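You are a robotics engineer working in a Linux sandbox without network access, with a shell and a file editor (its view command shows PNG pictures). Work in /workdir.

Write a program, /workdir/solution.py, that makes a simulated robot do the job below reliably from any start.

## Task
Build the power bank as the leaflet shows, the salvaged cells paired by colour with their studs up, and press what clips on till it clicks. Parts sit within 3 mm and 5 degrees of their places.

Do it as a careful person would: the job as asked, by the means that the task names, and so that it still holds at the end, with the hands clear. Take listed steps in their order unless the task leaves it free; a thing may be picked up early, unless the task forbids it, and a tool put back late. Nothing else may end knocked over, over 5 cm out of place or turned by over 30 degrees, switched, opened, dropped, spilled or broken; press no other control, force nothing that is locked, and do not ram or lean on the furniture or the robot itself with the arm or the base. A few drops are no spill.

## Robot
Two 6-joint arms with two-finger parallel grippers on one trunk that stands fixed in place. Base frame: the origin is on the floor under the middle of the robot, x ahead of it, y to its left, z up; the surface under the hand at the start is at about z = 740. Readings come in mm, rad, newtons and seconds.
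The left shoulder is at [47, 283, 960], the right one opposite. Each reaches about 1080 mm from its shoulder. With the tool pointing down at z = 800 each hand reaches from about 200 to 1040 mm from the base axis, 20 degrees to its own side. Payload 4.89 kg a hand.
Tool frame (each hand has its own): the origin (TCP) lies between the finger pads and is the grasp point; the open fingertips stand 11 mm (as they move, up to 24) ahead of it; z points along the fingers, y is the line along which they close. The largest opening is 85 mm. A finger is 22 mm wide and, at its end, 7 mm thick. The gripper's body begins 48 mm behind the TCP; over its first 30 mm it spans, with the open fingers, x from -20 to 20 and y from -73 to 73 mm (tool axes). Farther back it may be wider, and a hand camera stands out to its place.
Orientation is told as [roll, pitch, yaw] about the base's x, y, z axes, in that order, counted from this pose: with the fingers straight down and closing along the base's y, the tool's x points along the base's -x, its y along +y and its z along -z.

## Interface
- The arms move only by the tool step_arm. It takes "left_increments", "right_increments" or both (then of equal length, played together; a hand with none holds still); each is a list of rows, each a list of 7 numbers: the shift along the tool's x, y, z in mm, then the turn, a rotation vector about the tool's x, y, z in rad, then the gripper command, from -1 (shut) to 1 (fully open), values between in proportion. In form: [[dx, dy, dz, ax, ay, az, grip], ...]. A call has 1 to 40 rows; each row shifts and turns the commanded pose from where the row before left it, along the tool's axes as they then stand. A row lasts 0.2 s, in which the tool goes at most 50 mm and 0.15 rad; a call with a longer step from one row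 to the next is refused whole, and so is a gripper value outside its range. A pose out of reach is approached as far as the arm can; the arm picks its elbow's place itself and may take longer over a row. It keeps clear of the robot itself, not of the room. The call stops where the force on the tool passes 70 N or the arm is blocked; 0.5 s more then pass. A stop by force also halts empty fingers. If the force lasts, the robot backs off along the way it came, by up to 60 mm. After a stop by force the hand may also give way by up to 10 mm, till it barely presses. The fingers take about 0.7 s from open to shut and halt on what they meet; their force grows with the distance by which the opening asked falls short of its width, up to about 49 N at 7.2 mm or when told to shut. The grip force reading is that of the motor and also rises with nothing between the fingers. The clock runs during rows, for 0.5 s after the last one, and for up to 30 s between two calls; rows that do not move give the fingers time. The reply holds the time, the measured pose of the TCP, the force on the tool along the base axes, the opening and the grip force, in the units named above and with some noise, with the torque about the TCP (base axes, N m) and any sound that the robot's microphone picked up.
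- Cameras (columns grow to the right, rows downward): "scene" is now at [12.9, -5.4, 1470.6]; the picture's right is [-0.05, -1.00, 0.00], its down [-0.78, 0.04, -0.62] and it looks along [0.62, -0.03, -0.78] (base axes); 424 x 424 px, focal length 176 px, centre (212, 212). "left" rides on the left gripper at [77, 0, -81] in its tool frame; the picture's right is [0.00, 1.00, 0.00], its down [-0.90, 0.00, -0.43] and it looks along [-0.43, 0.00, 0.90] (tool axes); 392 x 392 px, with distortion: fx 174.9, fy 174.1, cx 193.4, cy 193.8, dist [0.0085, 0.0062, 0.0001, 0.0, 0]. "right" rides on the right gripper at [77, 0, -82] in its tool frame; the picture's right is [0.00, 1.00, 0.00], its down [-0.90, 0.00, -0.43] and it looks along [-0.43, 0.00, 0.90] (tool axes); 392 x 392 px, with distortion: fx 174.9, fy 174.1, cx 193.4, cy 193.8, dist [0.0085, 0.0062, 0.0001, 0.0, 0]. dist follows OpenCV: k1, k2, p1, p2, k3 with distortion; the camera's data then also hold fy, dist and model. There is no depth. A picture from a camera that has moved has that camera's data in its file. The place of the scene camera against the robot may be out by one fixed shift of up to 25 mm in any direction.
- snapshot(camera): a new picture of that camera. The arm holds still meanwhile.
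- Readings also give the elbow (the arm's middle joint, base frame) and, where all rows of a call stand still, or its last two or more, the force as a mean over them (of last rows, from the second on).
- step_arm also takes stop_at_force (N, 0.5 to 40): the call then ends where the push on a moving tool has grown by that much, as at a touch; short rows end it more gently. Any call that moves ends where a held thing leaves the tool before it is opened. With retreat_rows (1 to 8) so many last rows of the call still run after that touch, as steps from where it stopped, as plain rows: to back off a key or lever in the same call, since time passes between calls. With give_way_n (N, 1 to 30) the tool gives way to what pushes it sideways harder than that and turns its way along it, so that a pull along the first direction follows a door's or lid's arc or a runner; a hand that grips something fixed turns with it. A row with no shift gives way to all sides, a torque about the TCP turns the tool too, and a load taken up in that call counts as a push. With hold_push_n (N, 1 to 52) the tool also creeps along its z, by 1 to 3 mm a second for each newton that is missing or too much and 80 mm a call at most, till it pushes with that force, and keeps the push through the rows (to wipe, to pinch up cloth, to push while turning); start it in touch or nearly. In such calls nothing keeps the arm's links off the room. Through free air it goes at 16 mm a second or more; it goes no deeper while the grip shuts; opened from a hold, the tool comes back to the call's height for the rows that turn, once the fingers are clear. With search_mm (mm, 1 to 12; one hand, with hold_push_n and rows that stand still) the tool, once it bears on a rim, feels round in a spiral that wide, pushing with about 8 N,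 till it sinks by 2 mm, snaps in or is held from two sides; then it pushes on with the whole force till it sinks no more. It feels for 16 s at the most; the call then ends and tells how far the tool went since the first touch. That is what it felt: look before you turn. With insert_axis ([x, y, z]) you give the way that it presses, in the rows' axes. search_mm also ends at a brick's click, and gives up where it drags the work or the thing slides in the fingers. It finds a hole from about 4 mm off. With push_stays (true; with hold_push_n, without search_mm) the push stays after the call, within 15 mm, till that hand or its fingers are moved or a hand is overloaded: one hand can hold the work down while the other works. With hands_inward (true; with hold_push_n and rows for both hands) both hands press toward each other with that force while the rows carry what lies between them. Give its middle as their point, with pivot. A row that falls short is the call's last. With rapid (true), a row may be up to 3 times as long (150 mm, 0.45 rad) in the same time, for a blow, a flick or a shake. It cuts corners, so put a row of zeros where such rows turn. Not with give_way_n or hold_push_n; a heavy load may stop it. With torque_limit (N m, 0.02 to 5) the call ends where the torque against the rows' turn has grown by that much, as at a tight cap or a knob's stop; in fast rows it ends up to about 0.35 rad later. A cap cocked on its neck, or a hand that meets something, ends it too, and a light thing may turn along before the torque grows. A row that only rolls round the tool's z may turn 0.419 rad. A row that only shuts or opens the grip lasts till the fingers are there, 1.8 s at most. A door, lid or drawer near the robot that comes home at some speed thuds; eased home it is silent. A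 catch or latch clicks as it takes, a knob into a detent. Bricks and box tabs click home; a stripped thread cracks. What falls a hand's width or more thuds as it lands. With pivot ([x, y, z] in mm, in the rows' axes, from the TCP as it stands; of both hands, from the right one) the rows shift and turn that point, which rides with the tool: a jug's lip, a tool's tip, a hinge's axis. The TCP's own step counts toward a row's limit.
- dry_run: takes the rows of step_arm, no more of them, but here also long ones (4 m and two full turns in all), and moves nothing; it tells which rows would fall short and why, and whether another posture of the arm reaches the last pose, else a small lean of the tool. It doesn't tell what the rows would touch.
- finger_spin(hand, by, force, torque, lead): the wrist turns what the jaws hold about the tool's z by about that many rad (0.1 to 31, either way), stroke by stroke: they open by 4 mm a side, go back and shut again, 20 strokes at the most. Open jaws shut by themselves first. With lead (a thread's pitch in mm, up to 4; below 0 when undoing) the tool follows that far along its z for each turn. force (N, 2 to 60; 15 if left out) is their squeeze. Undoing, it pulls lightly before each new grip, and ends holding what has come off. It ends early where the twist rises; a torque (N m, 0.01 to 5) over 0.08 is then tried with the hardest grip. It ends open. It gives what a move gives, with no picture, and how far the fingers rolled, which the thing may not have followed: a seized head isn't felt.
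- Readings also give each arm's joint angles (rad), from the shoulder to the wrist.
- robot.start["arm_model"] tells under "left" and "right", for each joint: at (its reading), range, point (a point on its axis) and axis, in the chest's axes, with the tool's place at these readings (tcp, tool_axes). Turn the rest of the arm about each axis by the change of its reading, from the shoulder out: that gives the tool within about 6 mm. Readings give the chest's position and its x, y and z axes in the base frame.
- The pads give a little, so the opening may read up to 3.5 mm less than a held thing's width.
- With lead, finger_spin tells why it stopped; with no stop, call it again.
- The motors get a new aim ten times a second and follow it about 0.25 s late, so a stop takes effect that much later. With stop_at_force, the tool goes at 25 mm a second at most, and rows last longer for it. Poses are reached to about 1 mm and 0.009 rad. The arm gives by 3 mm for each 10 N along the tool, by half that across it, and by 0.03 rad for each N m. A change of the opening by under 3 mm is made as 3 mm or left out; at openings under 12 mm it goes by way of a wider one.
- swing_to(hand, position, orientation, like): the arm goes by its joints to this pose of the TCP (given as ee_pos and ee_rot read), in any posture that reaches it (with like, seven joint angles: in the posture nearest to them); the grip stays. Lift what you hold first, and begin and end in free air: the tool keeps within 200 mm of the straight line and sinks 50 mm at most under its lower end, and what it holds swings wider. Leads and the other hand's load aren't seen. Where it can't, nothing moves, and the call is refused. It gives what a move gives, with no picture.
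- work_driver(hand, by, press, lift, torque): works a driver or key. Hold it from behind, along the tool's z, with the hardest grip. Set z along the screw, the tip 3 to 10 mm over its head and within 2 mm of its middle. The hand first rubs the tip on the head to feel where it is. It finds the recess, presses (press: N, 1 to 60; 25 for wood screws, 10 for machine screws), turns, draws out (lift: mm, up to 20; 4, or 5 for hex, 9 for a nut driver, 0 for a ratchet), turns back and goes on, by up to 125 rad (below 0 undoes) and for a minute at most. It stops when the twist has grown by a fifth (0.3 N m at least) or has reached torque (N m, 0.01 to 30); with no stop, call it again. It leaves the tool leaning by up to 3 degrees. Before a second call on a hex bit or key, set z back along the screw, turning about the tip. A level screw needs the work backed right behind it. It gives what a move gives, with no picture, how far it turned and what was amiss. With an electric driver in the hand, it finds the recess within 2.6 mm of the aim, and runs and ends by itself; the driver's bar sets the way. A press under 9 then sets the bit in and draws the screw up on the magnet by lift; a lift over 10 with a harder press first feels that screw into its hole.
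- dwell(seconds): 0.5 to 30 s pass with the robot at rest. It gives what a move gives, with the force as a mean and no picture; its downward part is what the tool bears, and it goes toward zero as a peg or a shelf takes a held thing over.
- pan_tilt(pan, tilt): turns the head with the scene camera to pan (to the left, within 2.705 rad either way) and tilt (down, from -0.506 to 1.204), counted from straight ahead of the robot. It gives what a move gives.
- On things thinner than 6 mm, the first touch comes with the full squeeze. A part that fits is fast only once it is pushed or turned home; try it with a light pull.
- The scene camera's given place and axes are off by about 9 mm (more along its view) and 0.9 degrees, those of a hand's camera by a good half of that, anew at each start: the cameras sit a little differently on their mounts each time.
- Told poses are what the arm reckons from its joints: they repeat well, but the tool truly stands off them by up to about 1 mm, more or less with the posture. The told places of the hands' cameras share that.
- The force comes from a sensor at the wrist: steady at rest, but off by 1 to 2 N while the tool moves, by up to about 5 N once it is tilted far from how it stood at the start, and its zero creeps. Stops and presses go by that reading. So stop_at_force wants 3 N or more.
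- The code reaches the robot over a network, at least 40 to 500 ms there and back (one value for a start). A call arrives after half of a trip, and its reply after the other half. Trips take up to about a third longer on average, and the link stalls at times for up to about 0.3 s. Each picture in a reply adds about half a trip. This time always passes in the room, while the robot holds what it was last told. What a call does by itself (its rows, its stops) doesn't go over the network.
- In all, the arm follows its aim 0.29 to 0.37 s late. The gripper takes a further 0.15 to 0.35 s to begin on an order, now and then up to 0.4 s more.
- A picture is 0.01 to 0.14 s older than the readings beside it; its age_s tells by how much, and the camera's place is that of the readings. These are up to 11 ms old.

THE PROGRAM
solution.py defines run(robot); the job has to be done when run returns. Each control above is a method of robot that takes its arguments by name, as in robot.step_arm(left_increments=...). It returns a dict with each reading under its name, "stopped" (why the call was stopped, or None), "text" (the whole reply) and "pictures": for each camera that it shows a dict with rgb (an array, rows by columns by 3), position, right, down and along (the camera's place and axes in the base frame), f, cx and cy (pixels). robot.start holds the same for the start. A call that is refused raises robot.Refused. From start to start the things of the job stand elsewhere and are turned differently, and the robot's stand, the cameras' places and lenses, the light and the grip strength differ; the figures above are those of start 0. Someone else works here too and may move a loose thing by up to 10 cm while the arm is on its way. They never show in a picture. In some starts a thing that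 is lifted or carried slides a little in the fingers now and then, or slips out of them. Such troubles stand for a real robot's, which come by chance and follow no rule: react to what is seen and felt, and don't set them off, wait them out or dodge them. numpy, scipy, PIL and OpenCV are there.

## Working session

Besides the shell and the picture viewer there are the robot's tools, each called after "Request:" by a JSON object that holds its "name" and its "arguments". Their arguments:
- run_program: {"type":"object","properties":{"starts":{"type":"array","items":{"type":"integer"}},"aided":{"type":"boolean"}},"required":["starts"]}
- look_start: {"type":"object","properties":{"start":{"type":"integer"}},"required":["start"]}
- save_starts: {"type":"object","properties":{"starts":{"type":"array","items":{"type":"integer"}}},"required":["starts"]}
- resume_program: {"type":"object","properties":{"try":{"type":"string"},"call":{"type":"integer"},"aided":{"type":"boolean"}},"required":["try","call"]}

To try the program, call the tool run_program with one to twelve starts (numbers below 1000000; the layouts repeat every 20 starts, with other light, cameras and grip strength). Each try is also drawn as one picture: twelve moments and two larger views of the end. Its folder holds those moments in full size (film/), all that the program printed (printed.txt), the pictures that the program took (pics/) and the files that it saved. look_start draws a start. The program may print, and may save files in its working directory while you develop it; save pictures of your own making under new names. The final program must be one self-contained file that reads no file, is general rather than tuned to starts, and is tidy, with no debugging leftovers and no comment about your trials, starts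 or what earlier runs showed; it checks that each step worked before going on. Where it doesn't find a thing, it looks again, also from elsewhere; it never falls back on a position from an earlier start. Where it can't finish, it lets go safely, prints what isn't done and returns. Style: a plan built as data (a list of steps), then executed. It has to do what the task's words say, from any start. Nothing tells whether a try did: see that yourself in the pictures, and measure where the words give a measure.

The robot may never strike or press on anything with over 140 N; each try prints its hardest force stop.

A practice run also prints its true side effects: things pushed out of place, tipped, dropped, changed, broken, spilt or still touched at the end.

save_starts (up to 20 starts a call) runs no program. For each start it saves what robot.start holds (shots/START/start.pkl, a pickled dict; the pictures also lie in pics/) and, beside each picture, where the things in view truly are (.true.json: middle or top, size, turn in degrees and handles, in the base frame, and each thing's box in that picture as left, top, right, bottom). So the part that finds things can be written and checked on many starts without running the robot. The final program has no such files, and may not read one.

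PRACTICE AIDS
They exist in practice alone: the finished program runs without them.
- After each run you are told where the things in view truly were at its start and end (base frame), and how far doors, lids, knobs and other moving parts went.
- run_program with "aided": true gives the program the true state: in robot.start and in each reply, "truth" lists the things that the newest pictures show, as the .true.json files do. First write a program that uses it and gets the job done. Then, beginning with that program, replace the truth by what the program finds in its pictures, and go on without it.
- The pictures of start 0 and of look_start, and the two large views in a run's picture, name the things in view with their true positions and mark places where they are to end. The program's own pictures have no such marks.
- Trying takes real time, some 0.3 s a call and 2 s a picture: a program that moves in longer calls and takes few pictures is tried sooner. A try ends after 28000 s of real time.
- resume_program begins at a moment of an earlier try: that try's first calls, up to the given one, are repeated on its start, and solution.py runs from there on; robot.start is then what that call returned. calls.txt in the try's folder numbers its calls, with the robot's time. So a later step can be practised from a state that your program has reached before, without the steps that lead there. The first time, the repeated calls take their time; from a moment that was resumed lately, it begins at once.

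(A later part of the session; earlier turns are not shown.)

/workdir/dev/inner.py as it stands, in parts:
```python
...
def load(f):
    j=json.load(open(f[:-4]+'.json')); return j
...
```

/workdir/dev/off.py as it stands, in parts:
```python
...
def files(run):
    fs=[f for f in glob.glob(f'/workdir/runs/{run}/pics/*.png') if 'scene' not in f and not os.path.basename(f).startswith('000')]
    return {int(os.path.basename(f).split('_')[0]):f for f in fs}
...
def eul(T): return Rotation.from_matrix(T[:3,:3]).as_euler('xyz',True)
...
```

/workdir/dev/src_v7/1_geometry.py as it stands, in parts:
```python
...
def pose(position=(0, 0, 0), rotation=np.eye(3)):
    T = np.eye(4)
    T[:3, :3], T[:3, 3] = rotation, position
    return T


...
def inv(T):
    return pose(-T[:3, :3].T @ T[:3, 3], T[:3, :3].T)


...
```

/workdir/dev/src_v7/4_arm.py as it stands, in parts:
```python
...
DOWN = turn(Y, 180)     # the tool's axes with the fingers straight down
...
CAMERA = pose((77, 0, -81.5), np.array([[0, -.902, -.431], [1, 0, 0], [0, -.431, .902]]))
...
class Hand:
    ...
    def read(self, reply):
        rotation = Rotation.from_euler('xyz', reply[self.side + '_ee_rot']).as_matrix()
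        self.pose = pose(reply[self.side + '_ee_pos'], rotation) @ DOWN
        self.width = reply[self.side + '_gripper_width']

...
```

Request:
{"name": "resume_program", "arguments": {"try": "032_start67", "call": 385, "aided": true}}

```text
start 67: the program ran to its end; ended at 725 s after 11 calls; force stops 0; side effects: none; picture: runs/039_start67/film.png
truly, at the start (base frame, mm): green round cell middle [593.0, 332.0, 778.0], turned -159.0 degrees; green round cell middle [653.0, 211.0, 778.0], turned 9.0 degrees; pink round cell middle [619.0, 370.0, 778.0], turned -90.0 degrees; pink round cell middle [595.0, 295.0, 778.0], turned 93.0 degrees; blue round cell middle [667.0, 339.0, 778.0], turned -147.0 degrees; blue round cell middle [614.0, 215.0, 778.0], turned -115.0 degrees; white contact plate middle [767.0, 383.0, 751.0], turned 52.0 degrees; blue power board middle [501.0, -45.0, 752.0], turned -144.0 degrees; red fuse link middle [535.0, 280.0, 750.0], turned 149.0 degrees; orange power bank cover middle [751.0, -49.0, 775.0], turned -106.0 degrees; charge display middle [571.0, -12.0, 750.0], turned -138.0 degrees; green power button middle [758.0, 313.0, 751.0], turned 142.0 degrees; white torch lens middle [559.0, -211.0, 753.0], turned 25.0 degrees; black carrying handle middle [668.0, -172.0, 752.0], turned 69.0 degrees; power bank base middle [649.0, 100.0, 757.0], turned -90.0 degrees; beige work board middle [759.0, 100.0, 747.0], turned -90.0 degrees
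truly, at the end (base frame, mm): orange power bank cover middle [650.0, 100.0, 798.0], turned -90.0 degrees; charge display middle [571.0, -12.0, 750.0], turned -138.0 degrees; green power button middle [758.0, 313.0, 751.0], turned 142.0 degrees; white torch lens middle [559.0, -211.0, 753.0], turned 25.0 degrees; black carrying handle middle [668.0, -172.0, 752.0], turned 69.0 degrees; power bank base middle [650.0, 100.0, 757.0], turned -90.0 degrees; beige work board middle [759.0, 100.0, 747.0], turned -90.0 degrees; leaflet middle [918.0, 100.0, 879.0], turned -90.0 degrees; black barrel plug middle [458.0, -456.0, 745.0], turned -90.0 degrees; blue slim plug middle [457.0, -520.0, 744.0], turned -90.0 degrees; black barrel plug middle [458.0, -404.0, 745.0], turned -90.0 degrees; blue wide plug middle [458.0, -572.0, 744.0], turned -90.0 degrees; black lead middle [352.0, -430.0, 742.0]; blue lead middle [352.0, -546.0, 742.0]; red slim plug middle [457.0, -636.0, 744.0], turned -90.0 degrees
time 704.3 ['stopped', 'text', 'time', 'left_ee_pos']
reached 10
```

Request:
{"name": "resume_program", "arguments": {"try": "032_start63", "call": 269, "aided": true}}

```text
start 63: the program ran to its end; ended at 660 s after 90 calls; force stops 0; side effects: none; picture: runs/040_start63/film.png
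truly, at the start (base frame, mm): green round cell middle [582.0, 163.0, 778.0], turned 70.0 degrees; green round cell middle [676.0, 40.0, 778.0], turned -26.0 degrees; pink round cell middle [605.0, 238.0, 778.0], turned -141.0 degrees; pink round cell middle [561.0, 49.0, 778.0], turned -90.0 degrees; blue round cell middle [667.0, 193.0, 778.0], turned -15.0 degrees; blue round cell middle [597.0, 106.0, 778.0], turned -16.0 degrees; white contact plate middle [693.0, 297.0, 751.0], turned -127.0 degrees; blue power board middle [720.0, -133.0, 755.0], turned -34.0 degrees; red fuse link middle [523.0, 86.0, 750.0], turned 77.0 degrees; orange power bank cover middle [761.0, -314.0, 775.0], turned 104.0 degrees; charge display middle [517.0, -291.0, 750.0], turned -148.0 degrees; green power button middle [549.0, -60.0, 751.0], turned -90.0 degrees; white torch lens middle [573.0, -162.0, 753.0], turned 82.0 degrees; black carrying handle middle [646.0, -294.0, 752.0], turned -170.0 degrees; power bank base middle [649.0, -50.0, 757.0], turned -90.0 degrees; beige work board middle [759.0, -50.0, 747.0], turned -90.0 degrees
truly, at the end (base frame, mm): green round cell middle [636.0, -6.0, 781.0], turned 70.0 degrees; green round cell middle [663.0, -7.0, 781.0], turned -39.0 degrees; pink round cell middle [636.0, -33.0, 781.0], turned -165.0 degrees; pink round cell middle [663.0, -33.0, 781.0], turned -123.0 degrees; blue round cell middle [635.0, -61.0, 781.0], turned -39.0 degrees; blue round cell middle [663.0, -60.0, 781.0], turned -44.0 degrees; white contact plate middle [693.0, 297.0, 751.0], turned -127.0 degrees; blue power board middle [649.0, -97.0, 789.0], turned -90.0 degrees; red fuse link middle [523.0, 86.0, 750.0], turned 77.0 degrees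; orange power bank cover middle [761.0, -314.0, 775.0], turned 104.0 degrees; charge display middle [517.0, -291.0, 750.0], turned -148.0 degrees; green power button middle [549.0, -60.0, 751.0], turned -90.0 degrees; white torch lens middle [573.0, -162.0, 753.0], turned 82.0 degrees; black carrying handle middle [646.0, -294.0, 752.0], turned -170.0 degrees; power bank base middle [649.0, -50.0, 757.0], turned -90.0 degrees; beige work board middle [759.0, -50.0, 747.0], turned -90.0 degrees
time 476.5 ['stopped', 'text', 'time', 'left_ee_pos']
reached 7
```

```bash
cd /workdir && ./mk
```

```text
1807 solution.py
```

```bash
cd /workdir; cmp solution.py <(cat src/*.py) && echo final-in-place; cat dev/inner.py dev/inner2.py dev/inner3.py dev/ver.py; cat mont.py; ls runs/037_start2508 runs/037_start2508/film
```

```text
final-in-place
import sys,glob,json,cv2,numpy as np
def load(f):
    j=json.load(open(f[:-4]+'.json')); return j
def proj(j,p):
    d=np.array(p,float)-np.array(j['position'])
    z=d@np.array(j['along']); 
    return np.array([j['cx']+j['f']*(d@np.array(j['right']))/z, j['cy']+j['f']*(d@np.array(j['down']))/z]),z
def centre(run):
    fs=[f for f in sorted(glob.glob(run+'/pics/*.png')) if 'scene' not in f][-2:]
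    A=np.zeros((3,3));b=np.zeros(3)
    for f in fs:
        j=load(f);d=np.array(j['along']);P=np.eye(3)-np.outer(d,d);A+=P;b+=P@np.array(j['position'])
    c=np.linalg.solve(A,b); c[2]=795; return c
def crops(run):
    out=[]; c=centre(run)
    for f in sorted(glob.glob(run+'/pics/*.png')):
        if 'scene' in f: continue
        j=load(f)
        uv,z=proj(j,c)
        if z<60 or z>260 or np.abs(uv-196).max()>95: continue
        im=cv2.imread(f); r=95*j['f']/z
        M=np.array([[-130/r,0,130+uv[0]*130/r],[0,-130/r,130+uv[1]*130/r]])
        out.append((f,cv2.warpAffine(im,M,(260,260),flags=cv2.INTER_CUBIC)))
    return out
if __name__=='__main__':
    cs=crops(sys.argv[1]); n=len(cs); cols=10; s=0.55
    ims=[]
    for f,im in cs:
        im=cv2.resize(im,None,fx=s,fy=s,interpolation=cv2.INTER_AREA); cv2.putText(im,f.split('/')[-1][:-4],(2,12),0,0.4,(0,255,255),1); ims.append(im)
    while len(ims)%cols: ims.append(ims[0]*0)
    cv2.imwrite('/tmp/inner.png',np.vstack([np.hstack(ims[i:i+cols]) for i in range(0,len(ims),cols)]))
import sys,glob,json,cv2,numpy as np
sys.path.insert(0,'dev')
from inner import *
rows=[]
for s in [107,209,311,412,514,615,717,818,910,1001,1116,1213]:
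    run=f'runs/030_start{s}'
    cs=[]
    for f,im in crops(run):
        j=load(f)
        c=centre(run); uv,z=proj(j,c)
        if abs(j["along"][2]+0.79)>0.12 or np.abs(uv-196).max()>60: continue
        h=cv2.cvtColor(im[80:180,80:180],cv2.COLOR_BGR2HSV).astype(float)
        orange=((h[...,0]>5)&(h[...,0]<20)&(h[...,1]>125)).mean()
        red=(((h[...,0]<6)|(h[...,0]>174))&(h[...,1]>150)&(h[...,2]>90)).mean()
        white=((h[...,1]<45)&(h[...,2]>150)).mean()
        hh=cv2.cvtColor(im[40:220,40:220],cv2.COLOR_BGR2HSV).astype(float)
        blue=((hh[...,0]>100)&(hh[...,0]<115)&(hh[...,1]>90)&(hh[...,2]>110)).mean()
        cs.append((f,im,orange,red,white,blue))
    k=next(i for i,c in enumerate(cs) if c[2]>0.3)
    fuse=cs[k-1]
    b=max(range(k),key=lambda i:cs[i][5]+1e-4*i)
    pair=[]
    for c in (cs[b],fuse):
        im=c[1].copy(); cv2.putText(im,f"{s} "+c[0].split('/')[-1][:-4],(2,14),0,0.5,(0,0,0),3);cv2.putText(im,f"{s} "+c[0].split('/')[-1][:-4],(2,14),0,0.5,(0,255,255),1); pair.append(im)
    rows.append(np.hstack(pair))
cv2.imwrite('/tmp/inner2.png',np.vstack([np.hstack(rows[i:i+3]) for i in range(0,12,3)]))
import sys,glob,json,cv2,numpy as np
sys.path.insert(0,'dev')
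from inner import *
after={107:199,209:210,311:226,412:200,514:215,615:201,717:197,818:198,910:225,1001:265,1116:193,1213:220}
ims=[]
for s,a in after.items():
    run=f'runs/030_start{s}'
    cs=[(f,im) for f,im in crops(run) if int(f.split('/')[-1][:3])>a and abs(load(f)['along'][2]+0.79)<0.05]
    f,im=cs[0]
    im=cv2.resize(im[35:215,40:220],None,fx=2,fy=2,interpolation=cv2.INTER_CUBIC)
    cv2.putText(im,f"{s} "+f.split('/')[-1][:-4],(2,14),0,0.5,(0,0,0),3);cv2.putText(im,f"{s} "+f.split('/')[-1][:-4],(2,14),0,0.5,(0,255,255),1)
    ims.append(im)
cv2.imwrite('/tmp/inner3.png',np.vstack([np.hstack(ims[i:i+4]) for i in range(0,12,4)]))
"""true offsets of the parts from their homes, in the last shot that shows them together with the base"""
exec(open('/workdir/dev/tl.py').read())
for run in sorted(sum((glob.glob(a) for a in sys.argv[1:]),[])):
    S=pickle.load(open(run+'/shots.pkl','rb')); out=[]
    for k,step in enumerate(PLAN):
        for d in S[::-1]:
            if d['done']<=k: out.append(step.name[:3]+':?'); break
            base=[t for t in d['truth'] if 'bank base' in t['name']]
            if not base: continue
            T=pose(np.array(base[0]['centre'])-(0,0,11))@turn(Z,base[0]['yaw'])
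            due=apply(T,np.array(step.home)+step.kind.model.centre)
            ts=[t for t in d['truth'] if kind_of(t['name']) is step.kind]
            if not ts: continue
            t=min(ts,key=lambda t:np.linalg.norm(t['centre']-due)); e=(t['centre']-due)@T[:3,:3]
            if np.linalg.norm(e)>15: continue
            dy=(t['yaw']-base[0]['yaw']+180)%360-180
            if step.kind.spins==ROUND: dy=0
            if step.kind.spins==2: dy=(dy+90)%180-90
            out.append('%s:%.0f,%.0f,%.0f|%d,%d'%(step.name[:3],*(np.round(e)+0),dy,t['tilt'])); break
    print(run[-7:],' '.join(out))
import sys,cv2,numpy as np
# mont.py out cols scale rot files...
out,cols,s,rot=sys.argv[1],int(sys.argv[2]),float(sys.argv[3]),sys.argv[4]
crop=None
fs=sys.argv[5:]
if fs[0].startswith('c='): crop=list(map(int,fs[0][2:].split(','))); fs=fs[1:]
ims=[]
for f in fs:
    im=cv2.imread(f)
    if crop: im=im[crop[1]:crop[3],crop[0]:crop[2]]
    if rot=='r': im=im[::-1,::-1]
    im=cv2.resize(im,None,fx=s,fy=s,interpolation=cv2.INTER_CUBIC if s>1 else cv2.INTER_AREA)
    cv2.putText(im,f.split('/')[-1][:-4],(2,12),0,0.45,(0,255,255),1)
    ims.append(im)
h=max(i.shape[0] for i in ims);w=max(i.shape[1] for i in ims)
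rows=(len(ims)+cols-1)//cols
M=np.zeros((rows*h,cols*w,3),np.uint8)
for k,i in enumerate(ims): M[k//cols*h:k//cols*h+i.shape[0],k%cols*w:k%cols*w+i.shape[1]]=i
cv2.imwrite(out,M)
runs/037_start2508:
calls.txt
film
film.png
pics
printed.txt
solution.py

runs/037_start2508/film:
00_0s.png
01_41s.png
02_84s.png
03_124s.png
04_176s.png
05_249s.png
06_312s.png
07_432s.png
08_604s.png
09_751s.png
10_880s.png
11_981s.png
```

View /workdir/runs/037_start2508/film.png

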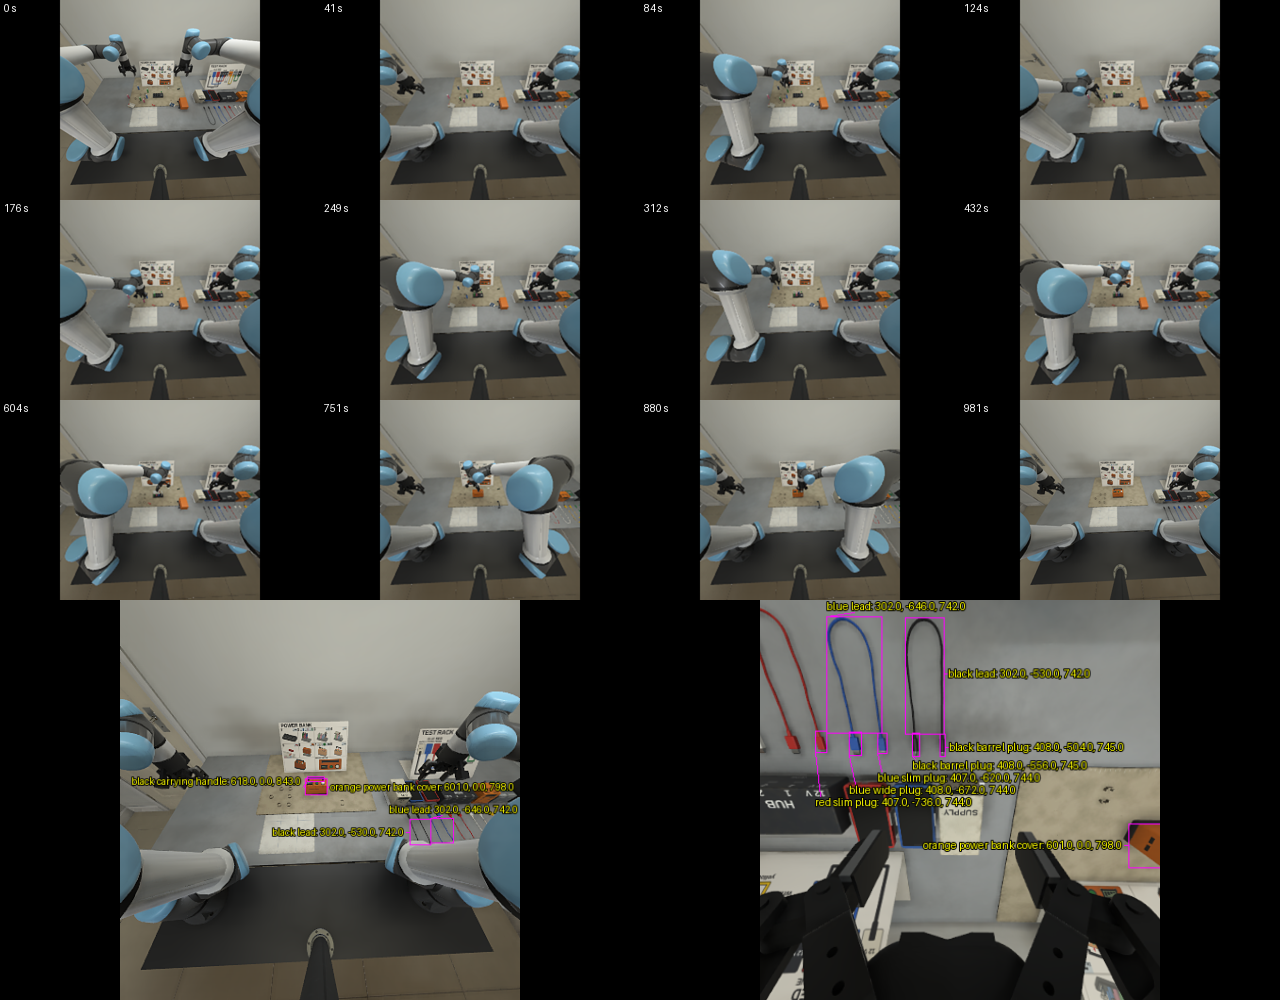

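```bash
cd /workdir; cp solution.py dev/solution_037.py
```

```text
(no output)
```

Request:
{"name": "run_program", "arguments": {"starts": [2600,2701,2802,2903,3004,3105,3209,3310,3411,3513,3614,3716]}}

```text
start 2600: the program ran to its end; ended at 926 s after 520 calls; force stops 0; side effects: none; picture: runs/041_start2600/film.png
truly, at the start (base frame, mm): green round cell middle [577.0, 244.0, 778.0], turned -47.0 degrees; green round cell middle [669.0, 119.0, 778.0], turned -23.0 degrees; pink round cell middle [600.0, 283.0, 778.0], turned -109.0 degrees; pink round cell middle [559.0, 160.0, 778.0], turned -90.0 degrees; blue round cell middle [672.0, 259.0, 778.0], turned -100.0 degrees; blue round cell middle [630.0, 192.0, 778.0], turned 39.0 degrees; white contact plate middle [764.0, 276.0, 751.0], turned -118.0 degrees; blue power board middle [640.0, -108.0, 755.0], turned -158.0 degrees; red fuse link middle [423.0, 119.0, 744.0], turned -153.0 degrees; orange power bank cover middle [666.0, -279.0, 775.0], turned -14.0 degrees; charge display middle [760.0, -99.0, 750.0], turned -19.0 degrees; green power button middle [768.0, 192.0, 751.0], turned 176.0 degrees; white torch lens middle [791.0, -45.0, 753.0], turned -24.0 degrees; black carrying handle middle [552.0, -186.0, 752.0], turned 27.0 degrees; power bank base middle [649.0, 0.0, 757.0], turned -90.0 degrees; beige work board middle [759.0, 0.0, 747.0], turned -90.0 degrees
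truly, at the end (base frame, mm): orange power bank cover middle [651.0, -2.0, 798.0], turned -90.0 degrees; charge display middle [638.0, 33.0, 837.0], turned -91.0 degrees; green power button middle [638.0, -7.0, 837.0], turned 142.0 degrees; white torch lens middle [637.0, -41.0, 839.0], turned -23.0 degrees; black carrying handle middle [668.0, -2.0, 843.0], turned 89.0 degrees; black barrel plug middle [458.0, -504.0, 745.0], turned -90.0 degrees; black barrel plug middle [458.0, -556.0, 745.0], turned -90.0 degrees; black lead middle [352.0, -530.0, 742.0]; blue slim plug middle [457.0, -620.0, 744.0], turned -90.0 degrees; blue lead middle [352.0, -646.0, 742.0]; blue wide plug middle [458.0, -672.0, 744.0], turned -90.0 degrees; red slim plug middle [457.0, -736.0, 744.0], turned -90.0 degrees
pink cell: the pink cell slipped out of the fingers
board: the board is not between the fingers
handle: the handle slipped out of the fingers
The power bank is built.

start 2701: the program ran to its end; ended at 978 s after 482 calls; force stops 0; side effects: none; picture: runs/041_start2701/film.png
truly, at the start (base frame, mm): green round cell middle [544.0, 206.0, 778.0], turned 23.0 degrees; green round cell middle [619.0, 180.0, 778.0], turned 109.0 degrees; pink round cell middle [593.0, 277.0, 778.0], turned -101.0 degrees; pink round cell middle [509.0, 160.0, 778.0], turned -90.0 degrees; blue round cell middle [649.0, 239.0, 778.0], turned -13.0 degrees; blue round cell middle [582.0, 141.0, 778.0], turned -54.0 degrees; white contact plate middle [717.0, 231.0, 751.0], turned 113.0 degrees; blue power board middle [482.0, -283.0, 755.0], turned 76.0 degrees; red fuse link middle [445.0, 289.0, 748.0], turned 107.0 degrees; orange power bank cover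 middle [711.0, -139.0, 775.0], turned -92.0 degrees; charge display middle [555.0, -109.0, 750.0], turned 142.0 degrees; green power button middle [545.0, 30.0, 751.0], turned -91.0 degrees; white torch lens middle [441.0, -211.0, 750.0], turned -69.0 degrees; black carrying handle middle [642.0, -264.0, 752.0], turned 102.0 degrees; power bank base middle [599.0, 0.0, 757.0], turned -90.0 degrees; beige work board middle [709.0, 0.0, 747.0], turned -90.0 degrees
truly, at the end (base frame, mm): orange power bank cover middle [602.0, -1.0, 798.0], turned -90.0 degrees; charge display middle [589.0, 33.0, 837.0], turned -90.0 degrees; green power button middle [589.0, -7.0, 837.0], turned -119.0 degrees; white torch lens middle [589.0, -41.0, 839.0], turned -40.0 degrees; black carrying handle middle [619.0, -1.0, 843.0], turned 90.0 degrees; black barrel plug middle [408.0, -504.0, 745.0], turned -90.0 degrees; black barrel plug middle [408.0, -556.0, 745.0], turned -90.0 degrees; blue slim plug middle [407.0, -620.0, 744.0], turned -90.0 degrees; black lead middle [302.0, -530.0, 742.0]; blue wide plug middle [408.0, -672.0, 744.0], turned -90.0 degrees; blue lead middle [302.0, -646.0, 742.0]; red slim plug middle [407.0, -736.0, 744.0], turned -90.0 degrees
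The power bank is built.

start 2802: the program ran to its end; ended at 819 s after 435 calls; force stops 0; side effects: none; picture: runs/041_start2802/film.png
truly, at the start (base frame, mm): green round cell middle [509.0, 115.0, 778.0], turned -90.0 degrees; green round cell middle [640.0, 8.0, 778.0], turned 93.0 degrees; pink round cell middle [559.0, 200.0, 778.0], turned -32.0 degrees; pink round cell middle [509.0, 60.0, 778.0], turned -90.0 degrees; blue round cell middle [680.0, 160.0, 778.0], turned -55.0 degrees; blue round cell middle [574.0, 96.0, 778.0], turned 118.0 degrees; white contact plate middle [714.0, 90.0, 751.0], turned -90.0 degrees; blue power board middle [543.0, -224.0, 755.0], turned -48.0 degrees; red fuse link middle [440.0, 19.0, 747.0], turned -114.0 degrees; orange power bank cover middle [691.0, -363.0, 775.0], turned 7.0 degrees; charge display middle [470.0, -156.0, 750.0], turned 179.0 degrees; green power button middle [441.0, -97.0, 745.0], turned 134.0 degrees; white torch lens middle [551.0, -284.0, 753.0], turned -16.0 degrees; black carrying handle middle [694.0, -171.0, 752.0], turned 88.0 degrees; power bank base middle [599.0, -100.0, 757.0], turned -90.0 degrees; beige work board middle [709.0, -100.0, 747.0], turned -90.0 degrees
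truly, at the end (base frame, mm): green round cell middle [587.0, -56.0, 781.0], turned -93.0 degrees; green round cell middle [613.0, -56.0, 781.0], turned 79.0 degrees; pink round cell middle [587.0, -83.0, 781.0], turned -64.0 degrees; blue round cell middle [587.0, -111.0, 781.0], turned -75.0 degrees; white contact plate middle [600.0, -84.0, 814.0], turned -90.0 degrees; blue power board middle [600.0, -147.0, 789.0], turned -90.0 degrees; red fuse link middle [600.0, -130.0, 824.0], turned -90.0 degrees; orange power bank cover middle [662.0, -278.0, 775.0], turned 6.0 degrees; charge display middle [470.0, -156.0, 750.0], turned 179.0 degrees; green power button middle [441.0, -97.0, 745.0], turned 134.0 degrees; white torch lens middle [551.0, -284.0, 753.0], turned -16.0 degrees; black carrying handle middle [694.0, -171.0, 752.0], turned 88.0 degrees; black barrel plug middle [408.0, -604.0, 745.0], turned -90.0 degrees; black barrel plug middle [408.0, -656.0, 745.0], turned -90.0 degrees; black lead middle [302.0, -630.0, 742.0]; blue slim plug middle [407.0, -720.0, 744.0], turned -90.0 degrees
fuse: the fuse is not between the fingers
cover: the cover is not between the fingers
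cover: the left hand finds no clear way
cover: the left hand finds no clear way
cover: the left hand finds no clear way
cover: the left hand finds no clear way
cover: the left hand finds no clear way
cover: the left hand finds no clear way
cover: the left hand finds no clear way
cover: the left hand finds no clear way
cover: the left hand finds no clear way
Not done: cover, display, button, lens, handle

start 2903: the program ran to its end; ended at 821 s after 455 calls; force stops 0; side effects: none; picture: runs/041_start2903/film.png
truly, at the start (base frame, mm): green round cell middle [582.0, 163.0, 778.0], turned 70.0 degrees; green round cell middle [676.0, 40.0, 778.0], turned -26.0 degrees; pink round cell middle [605.0, 238.0, 778.0], turned -141.0 degrees; pink round cell middle [561.0, 49.0, 778.0], turned -90.0 degrees; blue round cell middle [667.0, 193.0, 778.0], turned -15.0 degrees; blue round cell middle [597.0, 106.0, 778.0], turned -16.0 degrees; white contact plate middle [693.0, 297.0, 751.0], turned -127.0 degrees; blue power board middle [720.0, -133.0, 755.0], turned -34.0 degrees; red fuse link middle [523.0, 86.0, 750.0], turned 77.0 degrees; orange power bank cover middle [761.0, -314.0, 775.0], turned 104.0 degrees; charge display middle [517.0, -291.0, 750.0], turned -148.0 degrees; green power button middle [549.0, -60.0, 751.0], turned -90.0 degrees; white torch lens middle [573.0, -162.0, 753.0], turned 82.0 degrees; black carrying handle middle [646.0, -294.0, 752.0], turned -170.0 degrees; power bank base middle [649.0, -50.0, 757.0], turned -90.0 degrees; black barrel plug middle [458.0, -554.0, 745.0], turned -90.0 degrees
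truly, at the end (base frame, mm): orange power bank cover middle [652.0, -51.0, 798.0], turned -90.0 degrees; charge display middle [640.0, -17.0, 837.0], turned -90.0 degrees; green power button middle [639.0, -57.0, 837.0], turned -86.0 degrees; white torch lens middle [639.0, -91.0, 839.0], turned 53.0 degrees; black carrying handle middle [669.0, -51.0, 843.0], turned 90.0 degrees; black barrel plug middle [458.0, -554.0, 745.0], turned -90.0 degrees; black barrel plug middle [458.0, -606.0, 745.0], turned -90.0 degrees; black lead middle [352.0, -580.0, 742.0]; blue slim plug middle [457.0, -670.0, 744.0], turned -90.0 degrees; blue lead middle [352.0, -696.0, 742.0]; blue wide plug middle [458.0, -722.0, 744.0], turned -90.0 degrees; red slim plug middle [457.0, -786.0, 744.0], turned -90.0 degrees
The power bank is built.

start 3004: the program ran to its end; ended at 958 s after 449 calls; force stops 0; side effects: none; picture: runs/041_start3004/film.png
truly, at the start (base frame, mm): green round cell middle [559.0, 265.0, 778.0], turned -90.0 degrees; green round cell middle [682.0, 237.0, 778.0], turned -96.0 degrees; pink round cell middle [601.0, 448.0, 772.0], turned 46.0 degrees; pink round cell middle [559.0, 210.0, 778.0], turned -90.0 degrees; blue round cell middle [681.0, 308.0, 778.0], turned -109.0 degrees; blue round cell middle [598.0, 192.0, 778.0], turned -166.0 degrees; white contact plate middle [559.0, 107.0, 751.0], turned 132.0 degrees; blue power board middle [551.0, -247.0, 755.0], turned -106.0 degrees; red fuse link middle [489.0, 196.0, 744.0], turned 87.0 degrees; orange power bank cover middle [765.0, -67.0, 775.0], turned -98.0 degrees; charge display middle [510.0, -149.0, 750.0], turned -7.0 degrees; green power button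 middle [641.0, 256.0, 751.0], turned -174.0 degrees; white torch lens middle [654.0, -249.0, 753.0], turned -44.0 degrees; black carrying handle middle [632.0, -79.0, 752.0], turned 61.0 degrees; power bank base middle [649.0, 50.0, 757.0], turned -90.0 degrees; beige work board middle [759.0, 50.0, 747.0], turned -90.0 degrees
truly, at the end (base frame, mm): orange power bank cover middle [653.0, 51.0, 798.0], turned -89.0 degrees; charge display middle [639.0, 85.0, 837.0], turned -88.0 degrees; green power button middle [640.0, 45.0, 837.0], turned 161.0 degrees; white torch lens middle [641.0, 11.0, 839.0], turned -13.0 degrees; black carrying handle middle [670.0, 52.0, 843.0], turned 91.0 degrees; black barrel plug middle [458.0, -506.0, 745.0], turned -90.0 degrees; black barrel plug middle [458.0, -454.0, 745.0], turned -90.0 degrees; black lead middle [352.0, -480.0, 742.0]; blue slim plug middle [457.0, -570.0, 744.0], turned -90.0 degrees; blue lead middle [352.0, -596.0, 742.0]; blue wide plug middle [458.0, -622.0, 744.0], turned -90.0 degrees; red slim plug middle [457.0, -686.0, 744.0], turned -90.0 degrees
The power bank is built.

start 3105: the program ran to its end; ended at 983 s after 488 calls; force stops 0; side effects: none; picture: runs/041_start3105/film.png
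truly, at the start (base frame, mm): green round cell middle [559.0, 165.0, 778.0], turned -90.0 degrees; green round cell middle [713.0, 16.0, 778.0], turned -113.0 degrees; pink round cell middle [672.0, 197.0, 778.0], turned 112.0 degrees; pink round cell middle [622.0, 147.0, 778.0], turned -8.0 degrees; blue round cell middle [711.0, 173.0, 778.0], turned 37.0 degrees; blue round cell middle [654.0, 63.0, 778.0], turned 29.0 degrees; white contact plate middle [755.0, 93.0, 751.0], turned 168.0 degrees; blue power board middle [529.0, -233.0, 755.0], turned -4.0 degrees; red fuse link middle [430.0, -26.0, 744.0], turned 112.0 degrees; orange power bank cover middle [747.0, -174.0, 775.0], turned 88.0 degrees; charge display middle [768.0, -324.0, 750.0], turned -114.0 degrees; green power button middle [744.0, 215.0, 751.0], turned -124.0 degrees; white torch lens middle [627.0, -141.0, 753.0], turned -95.0 degrees; black carrying handle middle [561.0, -348.0, 752.0], turned 103.0 degrees; power bank base middle [649.0, -50.0, 757.0], turned -90.0 degrees; leaflet middle [918.0, -50.0, 879.0], turned -90.0 degrees
truly, at the end (base frame, mm): orange power bank cover middle [651.0, -50.0, 798.0], turned -90.0 degrees; charge display middle [638.0, -16.0, 837.0], turned -90.0 degrees; green power button middle [638.0, -56.0, 837.0], turned -129.0 degrees; white torch lens middle [638.0, -90.0, 839.0], turned -155.0 degrees; black carrying handle middle [668.0, -50.0, 843.0], turned 90.0 degrees; black barrel plug middle [458.0, -554.0, 745.0], turned -90.0 degrees; black barrel plug middle [458.0, -606.0, 745.0], turned -90.0 degrees; black lead middle [352.0, -580.0, 742.0]; blue slim plug middle [457.0, -670.0, 744.0], turned -90.0 degrees; blue lead middle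 [353.0, -696.0, 742.0]; blue wide plug middle [458.0, -722.0, 744.0], turned -90.0 degrees; red slim plug middle [457.0, -786.0, 744.0], turned -90.0 degrees
cover: the cover slipped out of the fingers
The power bank is built.

start 3209: the program ran to its end; ended at 1176 s after 540 calls; force stops 0; side effects: none; picture: runs/041_start3209/film.png
truly, at the start (base frame, mm): green round cell middle [509.0, 215.0, 778.0], turned -90.0 degrees; green round cell middle [700.0, 196.0, 778.0], turned -150.0 degrees; pink round cell middle [532.0, 279.0, 778.0], turned -90.0 degrees; pink round cell middle [509.0, 160.0, 778.0], turned -90.0 degrees; blue round cell middle [710.0, 254.0, 778.0], turned -105.0 degrees; blue round cell middle [599.0, 100.0, 778.0], turned 78.0 degrees; white contact plate middle [693.0, 323.0, 751.0], turned -180.0 degrees; blue power board middle [460.0, -286.0, 755.0], turned -124.0 degrees; red fuse link middle [442.0, 164.0, 748.0], turned -146.0 degrees; orange power bank cover middle [685.0, -298.0, 775.0], turned 53.0 degrees; charge display middle [553.0, -266.0, 750.0], turned 66.0 degrees; green power button middle [694.0, 126.0, 751.0], turned -9.0 degrees; white torch lens middle [628.0, -162.0, 753.0], turned -159.0 degrees; black carrying handle middle [687.0, -204.0, 752.0], turned -4.0 degrees; power bank base middle [599.0, 0.0, 757.0], turned -90.0 degrees; beige work board middle [709.0, 0.0, 747.0], turned -90.0 degrees
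truly, at the end (base frame, mm): orange power bank cover middle [601.0, -1.0, 798.0], turned -89.0 degrees; black carrying handle middle [618.0, 0.0, 843.0], turned 91.0 degrees; black barrel plug middle [408.0, -504.0, 745.0], turned -90.0 degrees; black barrel plug middle [408.0, -556.0, 745.0], turned -90.0 degrees; blue slim plug middle [407.0, -620.0, 744.0], turned -90.0 degrees; black lead middle [302.0, -530.0, 742.0]; blue wide plug middle [408.0, -672.0, 744.0], turned -90.0 degrees; blue lead middle [302.0, -646.0, 742.0]; red slim plug middle [407.0, -736.0, 744.0], turned -90.0 degrees
fuse: the fingers did not close on the fuse
fuse: the fingers did not close on the fuse
fuse: the fingers did not close on the fuse
fuse: the fuse slipped out of the fingers
The power bank is built.

start 3310: the program ran to its end; ended at 1211 s after 519 calls; force stops 0; side effects: none; picture: runs/041_start3310/film.png
truly, at the start (base frame, mm): green round cell middle [609.0, 315.0, 778.0], turned -90.0 degrees; green round cell middle [762.0, 274.0, 778.0], turned -115.0 degrees; pink round cell middle [666.0, 473.0, 749.0], turned 179.0 degrees; pink round cell middle [645.0, 295.0, 778.0], turned -128.0 degrees; blue round cell middle [729.0, 315.0, 778.0], turned -90.0 degrees; blue round cell middle [705.0, 224.0, 778.0], turned -164.0 degrees; white contact plate middle [738.0, 400.0, 751.0], turned -47.0 degrees; blue power board middle [782.0, -157.0, 755.0], turned 147.0 degrees; red fuse link middle [540.0, 268.0, 747.0], turned -99.0 degrees; orange power bank cover middle [621.0, -204.0, 775.0], turned 15.0 degrees; charge display middle [645.0, -125.0, 750.0], turned -123.0 degrees; white torch lens middle [679.0, -72.0, 753.0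], turned 65.0 degrees; black carrying handle middle [864.0, -169.0, 752.0], turned -45.0 degrees; power bank base middle [699.0, 100.0, 757.0], turned -90.0 degrees; black barrel plug middle [508.0, -404.0, 745.0], turned -90.0 degrees; beige work board middle [809.0, 100.0, 747.0], turned -90.0 degrees
truly, at the end (base frame, mm): orange power bank cover middle [701.0, 99.0, 798.0], turned -90.0 degrees; charge display middle [688.0, 133.0, 837.0], turned -90.0 degrees; green power button middle [688.0, 93.0, 837.0], turned -14.0 degrees; white torch lens middle [688.0, 59.0, 839.0], turned 64.0 degrees; black carrying handle middle [718.0, 100.0, 843.0], turned 90.0 degrees; black lead middle [402.0, -430.0, 742.0]; black barrel plug middle [508.0, -456.0, 745.0], turned -90.0 degrees; blue lead middle [402.0, -546.0, 742.0]; blue slim plug middle [507.0, -520.0, 744.0], turned -90.0 degrees; black barrel plug middle [508.0, -404.0, 745.0], turned -90.0 degrees; blue wide plug middle [508.0, -572.0, 744.0], turned -90.0 degrees; red slim plug middle [507.0, -636.0, 744.0], turned -90.0 degrees
board: the board is not between the fingers
The power bank is built.

start 3411: the program ran to its end; ended at 1107 s after 544 calls; force stops 0; side effects: none; picture: runs/041_start3411/film.png
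truly, at the start (base frame, mm): green round cell middle [509.0, 215.0, 778.0], turned -90.0 degrees; green round cell middle [683.0, 89.0, 778.0], turned 55.0 degrees; pink round cell middle [617.0, 259.0, 778.0], turned 37.0 degrees; pink round cell middle [523.0, 124.0, 778.0], turned -79.0 degrees; blue round cell middle [665.0, 221.0, 778.0], turned 3.0 degrees; blue round cell middle [609.0, 120.0, 778.0], turned -176.0 degrees; white contact plate middle [705.0, -46.0, 751.0], turned 171.0 degrees; blue power board middle [459.0, -128.0, 752.0], turned 162.0 degrees; red fuse link middle [485.0, 271.0, 750.0], turned -165.0 degrees; orange power bank cover middle [736.0, -262.0, 775.0], turned -178.0 degrees; charge display middle [694.0, -126.0, 750.0], turned 17.0 degrees; green power button middle [660.0, 290.0, 751.0], turned -84.0 degrees; white torch lens middle [457.0, -58.0, 753.0], turned 33.0 degrees; black carrying handle middle [458.0, -227.0, 752.0], turned -156.0 degrees; power bank base middle [599.0, 0.0, 757.0], turned -90.0 degrees; beige work board middle [709.0, 0.0, 747.0], turned -90.0 degrees
truly, at the end (base frame, mm): orange power bank cover middle [600.0, 3.0, 798.0], turned -90.0 degrees; charge display middle [587.0, 37.0, 837.0], turned -90.0 degrees; green power button middle [587.0, -3.0, 837.0], turned -116.0 degrees; white torch lens middle [587.0, -37.0, 839.0], turned 26.0 degrees; black carrying handle middle [617.0, 3.0, 843.0], turned 89.0 degrees; black barrel plug middle [408.0, -504.0, 745.0], turned -90.0 degrees; black barrel plug middle [408.0, -556.0, 745.0], turned -90.0 degrees; black lead middle [302.0, -530.0, 742.0]; blue slim plug middle [407.0, -620.0, 744.0], turned -90.0 degrees; blue wide plug middle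 [408.0, -672.0, 744.0], turned -90.0 degrees; blue lead middle [303.0, -646.0, 742.0]; red slim plug middle [407.0, -736.0, 744.0], turned -90.0 degrees
plate: the plate is not between the fingers
The power bank is built.

start 3513: the program ran to its end; ended at 1233 s after 527 calls; force stops 0; side effects: none; picture: runs/041_start3513/film.png
truly, at the start (base frame, mm): green round cell middle [509.0, 215.0, 778.0], turned -90.0 degrees; green round cell middle [703.0, 119.0, 778.0], turned 159.0 degrees; pink round cell middle [557.0, 296.0, 778.0], turned 12.0 degrees; pink round cell middle [509.0, 160.0, 778.0], turned -90.0 degrees; blue round cell middle [603.0, 217.0, 778.0], turned -169.0 degrees; blue round cell middle [535.0, 91.0, 778.0], turned 95.0 degrees; white contact plate middle [630.0, 309.0, 751.0], turned 174.0 degrees; blue power board middle [435.0, -89.0, 752.0], turned -180.0 degrees; red fuse link middle [470.0, 7.0, 750.0], turned 69.0 degrees; orange power bank cover middle [596.0, -126.0, 775.0], turned -163.0 degrees; charge display middle [496.0, -99.0, 750.0], turned -87.0 degrees; green power button middle [677.0, 47.0, 751.0], turned 51.0 degrees; white torch lens middle [555.0, -302.0, 753.0], turned 103.0 degrees; black carrying handle middle [590.0, -237.0, 752.0], turned -19.0 degrees; power bank base middle [599.0, 0.0, 757.0], turned -90.0 degrees; beige work board middle [709.0, 0.0, 747.0], turned -90.0 degrees
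truly, at the end (base frame, mm): orange power bank cover middle [602.0, 2.0, 798.0], turned -90.0 degrees; charge display middle [588.0, 36.0, 837.0], turned -90.0 degrees; green power button middle [589.0, -4.0, 837.0], turned 57.0 degrees; white torch lens middle [589.0, -38.0, 839.0], turned 138.0 degrees; black carrying handle middle [619.0, 2.0, 843.0], turned 90.0 degrees; black barrel plug middle [408.0, -504.0, 745.0], turned -90.0 degrees; black barrel plug middle [408.0, -556.0, 745.0], turned -90.0 degrees; blue slim plug middle [407.0, -620.0, 744.0], turned -90.0 degrees; black lead middle [302.0, -530.0, 742.0]; blue wide plug middle [408.0, -672.0, 744.0], turned -90.0 degrees; blue lead middle [302.0, -646.0, 742.0]; red slim plug middle [407.0, -736.0, 744.0], turned -90.0 degrees
board: the board slipped out of the fingers
The power bank is built.

start 3614: the program ran to its end; ended at 838 s after 470 calls; force stops 0; side effects: none; picture: runs/041_start3614/film.png
truly, at the start (base frame, mm): green round cell middle [509.0, 315.0, 778.0], turned -90.0 degrees; green round cell middle [716.0, 182.0, 778.0], turned -79.0 degrees; pink round cell middle [569.0, 370.0, 778.0], turned -90.0 degrees; pink round cell middle [552.0, 210.0, 778.0], turned -48.0 degrees; blue round cell middle [638.0, 281.0, 778.0], turned -109.0 degrees; blue round cell middle [605.0, 198.0, 778.0], turned 63.0 degrees; white contact plate middle [704.0, 245.0, 751.0], turned 93.0 degrees; blue power board middle [442.0, 13.0, 753.0], turned 176.0 degrees; red fuse link middle [466.0, 200.0, 750.0], turned 147.0 degrees; orange power bank cover middle [647.0, -72.0, 775.0], turned -176.0 degrees; charge display middle [718.0, 35.0, 750.0], turned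 -165.0 degrees; green power button middle [509.0, 204.0, 751.0], turned -142.0 degrees; white torch lens middle [573.0, -198.0, 753.0], turned -4.0 degrees; black carrying handle middle [479.0, -183.0, 752.0], turned -125.0 degrees; leaflet middle [868.0, 100.0, 879.0], turned -90.0 degrees; beige work board middle [709.0, 100.0, 747.0], turned -90.0 degrees
truly, at the end (base frame, mm): orange power bank cover middle [600.0, 97.0, 798.0], turned -91.0 degrees; charge display middle [588.0, 131.0, 837.0], turned -90.0 degrees; green power button middle [587.0, 91.0, 837.0], turned -142.0 degrees; white torch lens middle [586.0, 57.0, 839.0], turned 23.0 degrees; black carrying handle middle [617.0, 97.0, 843.0], turned 88.0 degrees; black barrel plug middle [408.0, -456.0, 745.0], turned -90.0 degrees; blue slim plug middle [407.0, -520.0, 744.0], turned -90.0 degrees; black barrel plug middle [408.0, -404.0, 745.0], turned -90.0 degrees; blue wide plug middle [408.0, -572.0, 744.0], turned -90.0 degrees; black lead middle [302.0, -430.0, 742.0]; blue lead middle [302.0, -546.0, 742.0]; red slim plug middle [407.0, -636.0, 744.0], turned -90.0 degrees
handle: the handle slipped out of the fingers
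The power bank is built.

start 3716: the program ran to its end; ended at 887 s after 441 calls; force stops 0; side effects: none; picture: runs/041_start3716/film.png
truly, at the start (base frame, mm): green round cell middle [509.0, 165.0, 778.0], turned -90.0 degrees; green round cell middle [695.0, 69.0, 778.0], turned 36.0 degrees; pink round cell middle [552.0, 248.0, 778.0], turned 4.0 degrees; pink round cell middle [529.0, 65.0, 778.0], turned -122.0 degrees; blue round cell middle [611.0, 151.0, 778.0], turned -123.0 degrees; blue round cell middle [569.0, 110.0, 778.0], turned -90.0 degrees; white contact plate middle [699.0, 228.0, 751.0], turned 66.0 degrees; blue power board middle [513.0, -327.0, 755.0], turned 21.0 degrees; red fuse link middle [466.0, 175.0, 750.0], turned -70.0 degrees; orange power bank cover middle [706.0, -342.0, 775.0], turned 155.0 degrees; charge display middle [610.0, -148.0, 750.0], turned 86.0 degrees; green power button middle [730.0, -23.0, 751.0], turned -118.0 degrees; white torch lens middle [444.0, -197.0, 751.0], turned 179.0 degrees; black carrying handle middle [701.0, -184.0, 752.0], turned -81.0 degrees; power bank base middle [599.0, -50.0, 757.0], turned -90.0 degrees; beige work board middle [709.0, -50.0, 747.0], turned -90.0 degrees
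truly, at the end (base frame, mm): orange power bank cover middle [603.0, -49.0, 798.0], turned -89.0 degrees; charge display middle [589.0, -15.0, 837.0], turned -89.0 degrees; green power button middle [590.0, -55.0, 837.0], turned -150.0 degrees; white torch lens middle [591.0, -89.0, 839.0], turned -177.0 degrees; black carrying handle middle [620.0, -48.0, 843.0], turned 91.0 degrees; black barrel plug middle [408.0, -554.0, 745.0], turned -90.0 degrees; black barrel plug middle [408.0, -606.0, 745.0], turned -90.0 degrees; black lead middle [302.0, -580.0, 742.0]; blue slim plug middle [407.0, -670.0, 744.0], turned -90.0 degrees; blue wide plug middle [408.0, -722.0, 744.0], turned -90.0 degrees; blue lead middle [303.0, -696.0, 742.0]; red slim plug middle [407.0, -786.0, 744.0], turned -90.0 degrees
The power bank is built.
```

```bash
cd /workdir; tail -32 runs/041_start2802/calls.txt | tr '\n' ';'; echo; ls runs/041_start2802/pics | tail -24 | tr '\n' ' '; python3 - <<'E'
import json,glob,numpy as np
exec(open('/workdir/dev/off.py').read())
fs=files('041_start2802')
for n in sorted(fs)[-12:]:
    j=json.load(open(fs[n][:-4]+'.json')); T=pose(j['position'],np.c_[j['right'],j['down'],j['along']])@inv(CAMERA)
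    print(n,fs[n][-9:],T[:3,3],eul(T@DOWN))
E
```

```text
404 750.5 s step_arm;405 750.6 s snapshot;406 755.0 s step_arm;407 755.0 s snapshot;408 758.5 s step_arm;409 761.4 s step_arm;410 761.4 s snapshot;411 765.8 s step_arm;412 765.9 s snapshot;413 770.6 s step_arm;414 770.6 s snapshot;415 775.0 s step_arm;416 775.1 s snapshot;417 778.5 s step_arm;418 781.4 s step_arm;419 781.5 s snapshot;420 785.9 s step_arm;421 785.9 s snapshot;422 790.5 s step_arm;423 790.6 s snapshot;424 795.0 s step_arm;425 795.0 s snapshot;426 798.4 s step_arm;427 801.4 s step_arm;428 801.4 s snapshot;429 805.8 s step_arm;430 805.9 s snapshot;431 810.5 s step_arm;432 810.6 s snapshot;433 815.0 s step_arm;434 815.1 s snapshot;435 818.5 s step_arm;
460_right.json 460_right.png 462_right.json 462_right.png 464_right.json 464_right.png 466_right.json 466_right.png 469_right.json 469_right.png 471_right.json 471_right.png 473_right.json 473_right.png 475_right.json 475_right.png 479_right.json 479_right.png 481_right.json 481_right.png 483_right.json 483_right.png 485_right.json 485_right.png 460 right.png [ 657.5 -286.2  865.3] [  0.1 -12.   59.8]
462 right.png [ 657.4 -269.5  865.6] [  0.2 -12.1 -60. ]
464 right.png [591.1 -85.7 889.9] [  0.  -11.7 -59.9]
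466 right.png [ 592.1 -117.3  890.3] [  0.  -11.9  60. ]
469 right.png [ 655.9 -267.7  864.9] [  0.  -11.8 -59.8]
471 right.png [ 657.2 -285.8  866.1] [ -0.2 -11.8  60.1]
473 right.png [ 591.6 -116.6  890.4] [ -0.1 -12.1  60. ]
475 right.png [592.4 -85.9 889.4] [ -0.1 -11.9 -60.1]
479 right.png [ 657.1 -286.5  864.5] [  0.2 -11.9  59.8]
481 right.png [ 657.9 -269.6  866.3] [  0.2 -12.3 -60.1]
483 right.png [590.9 -86.  889.5] [  0.  -11.8 -60. ]
485 right.png [ 592.3 -116.7  889.8] [ -0.1 -12.1  60.2]
```

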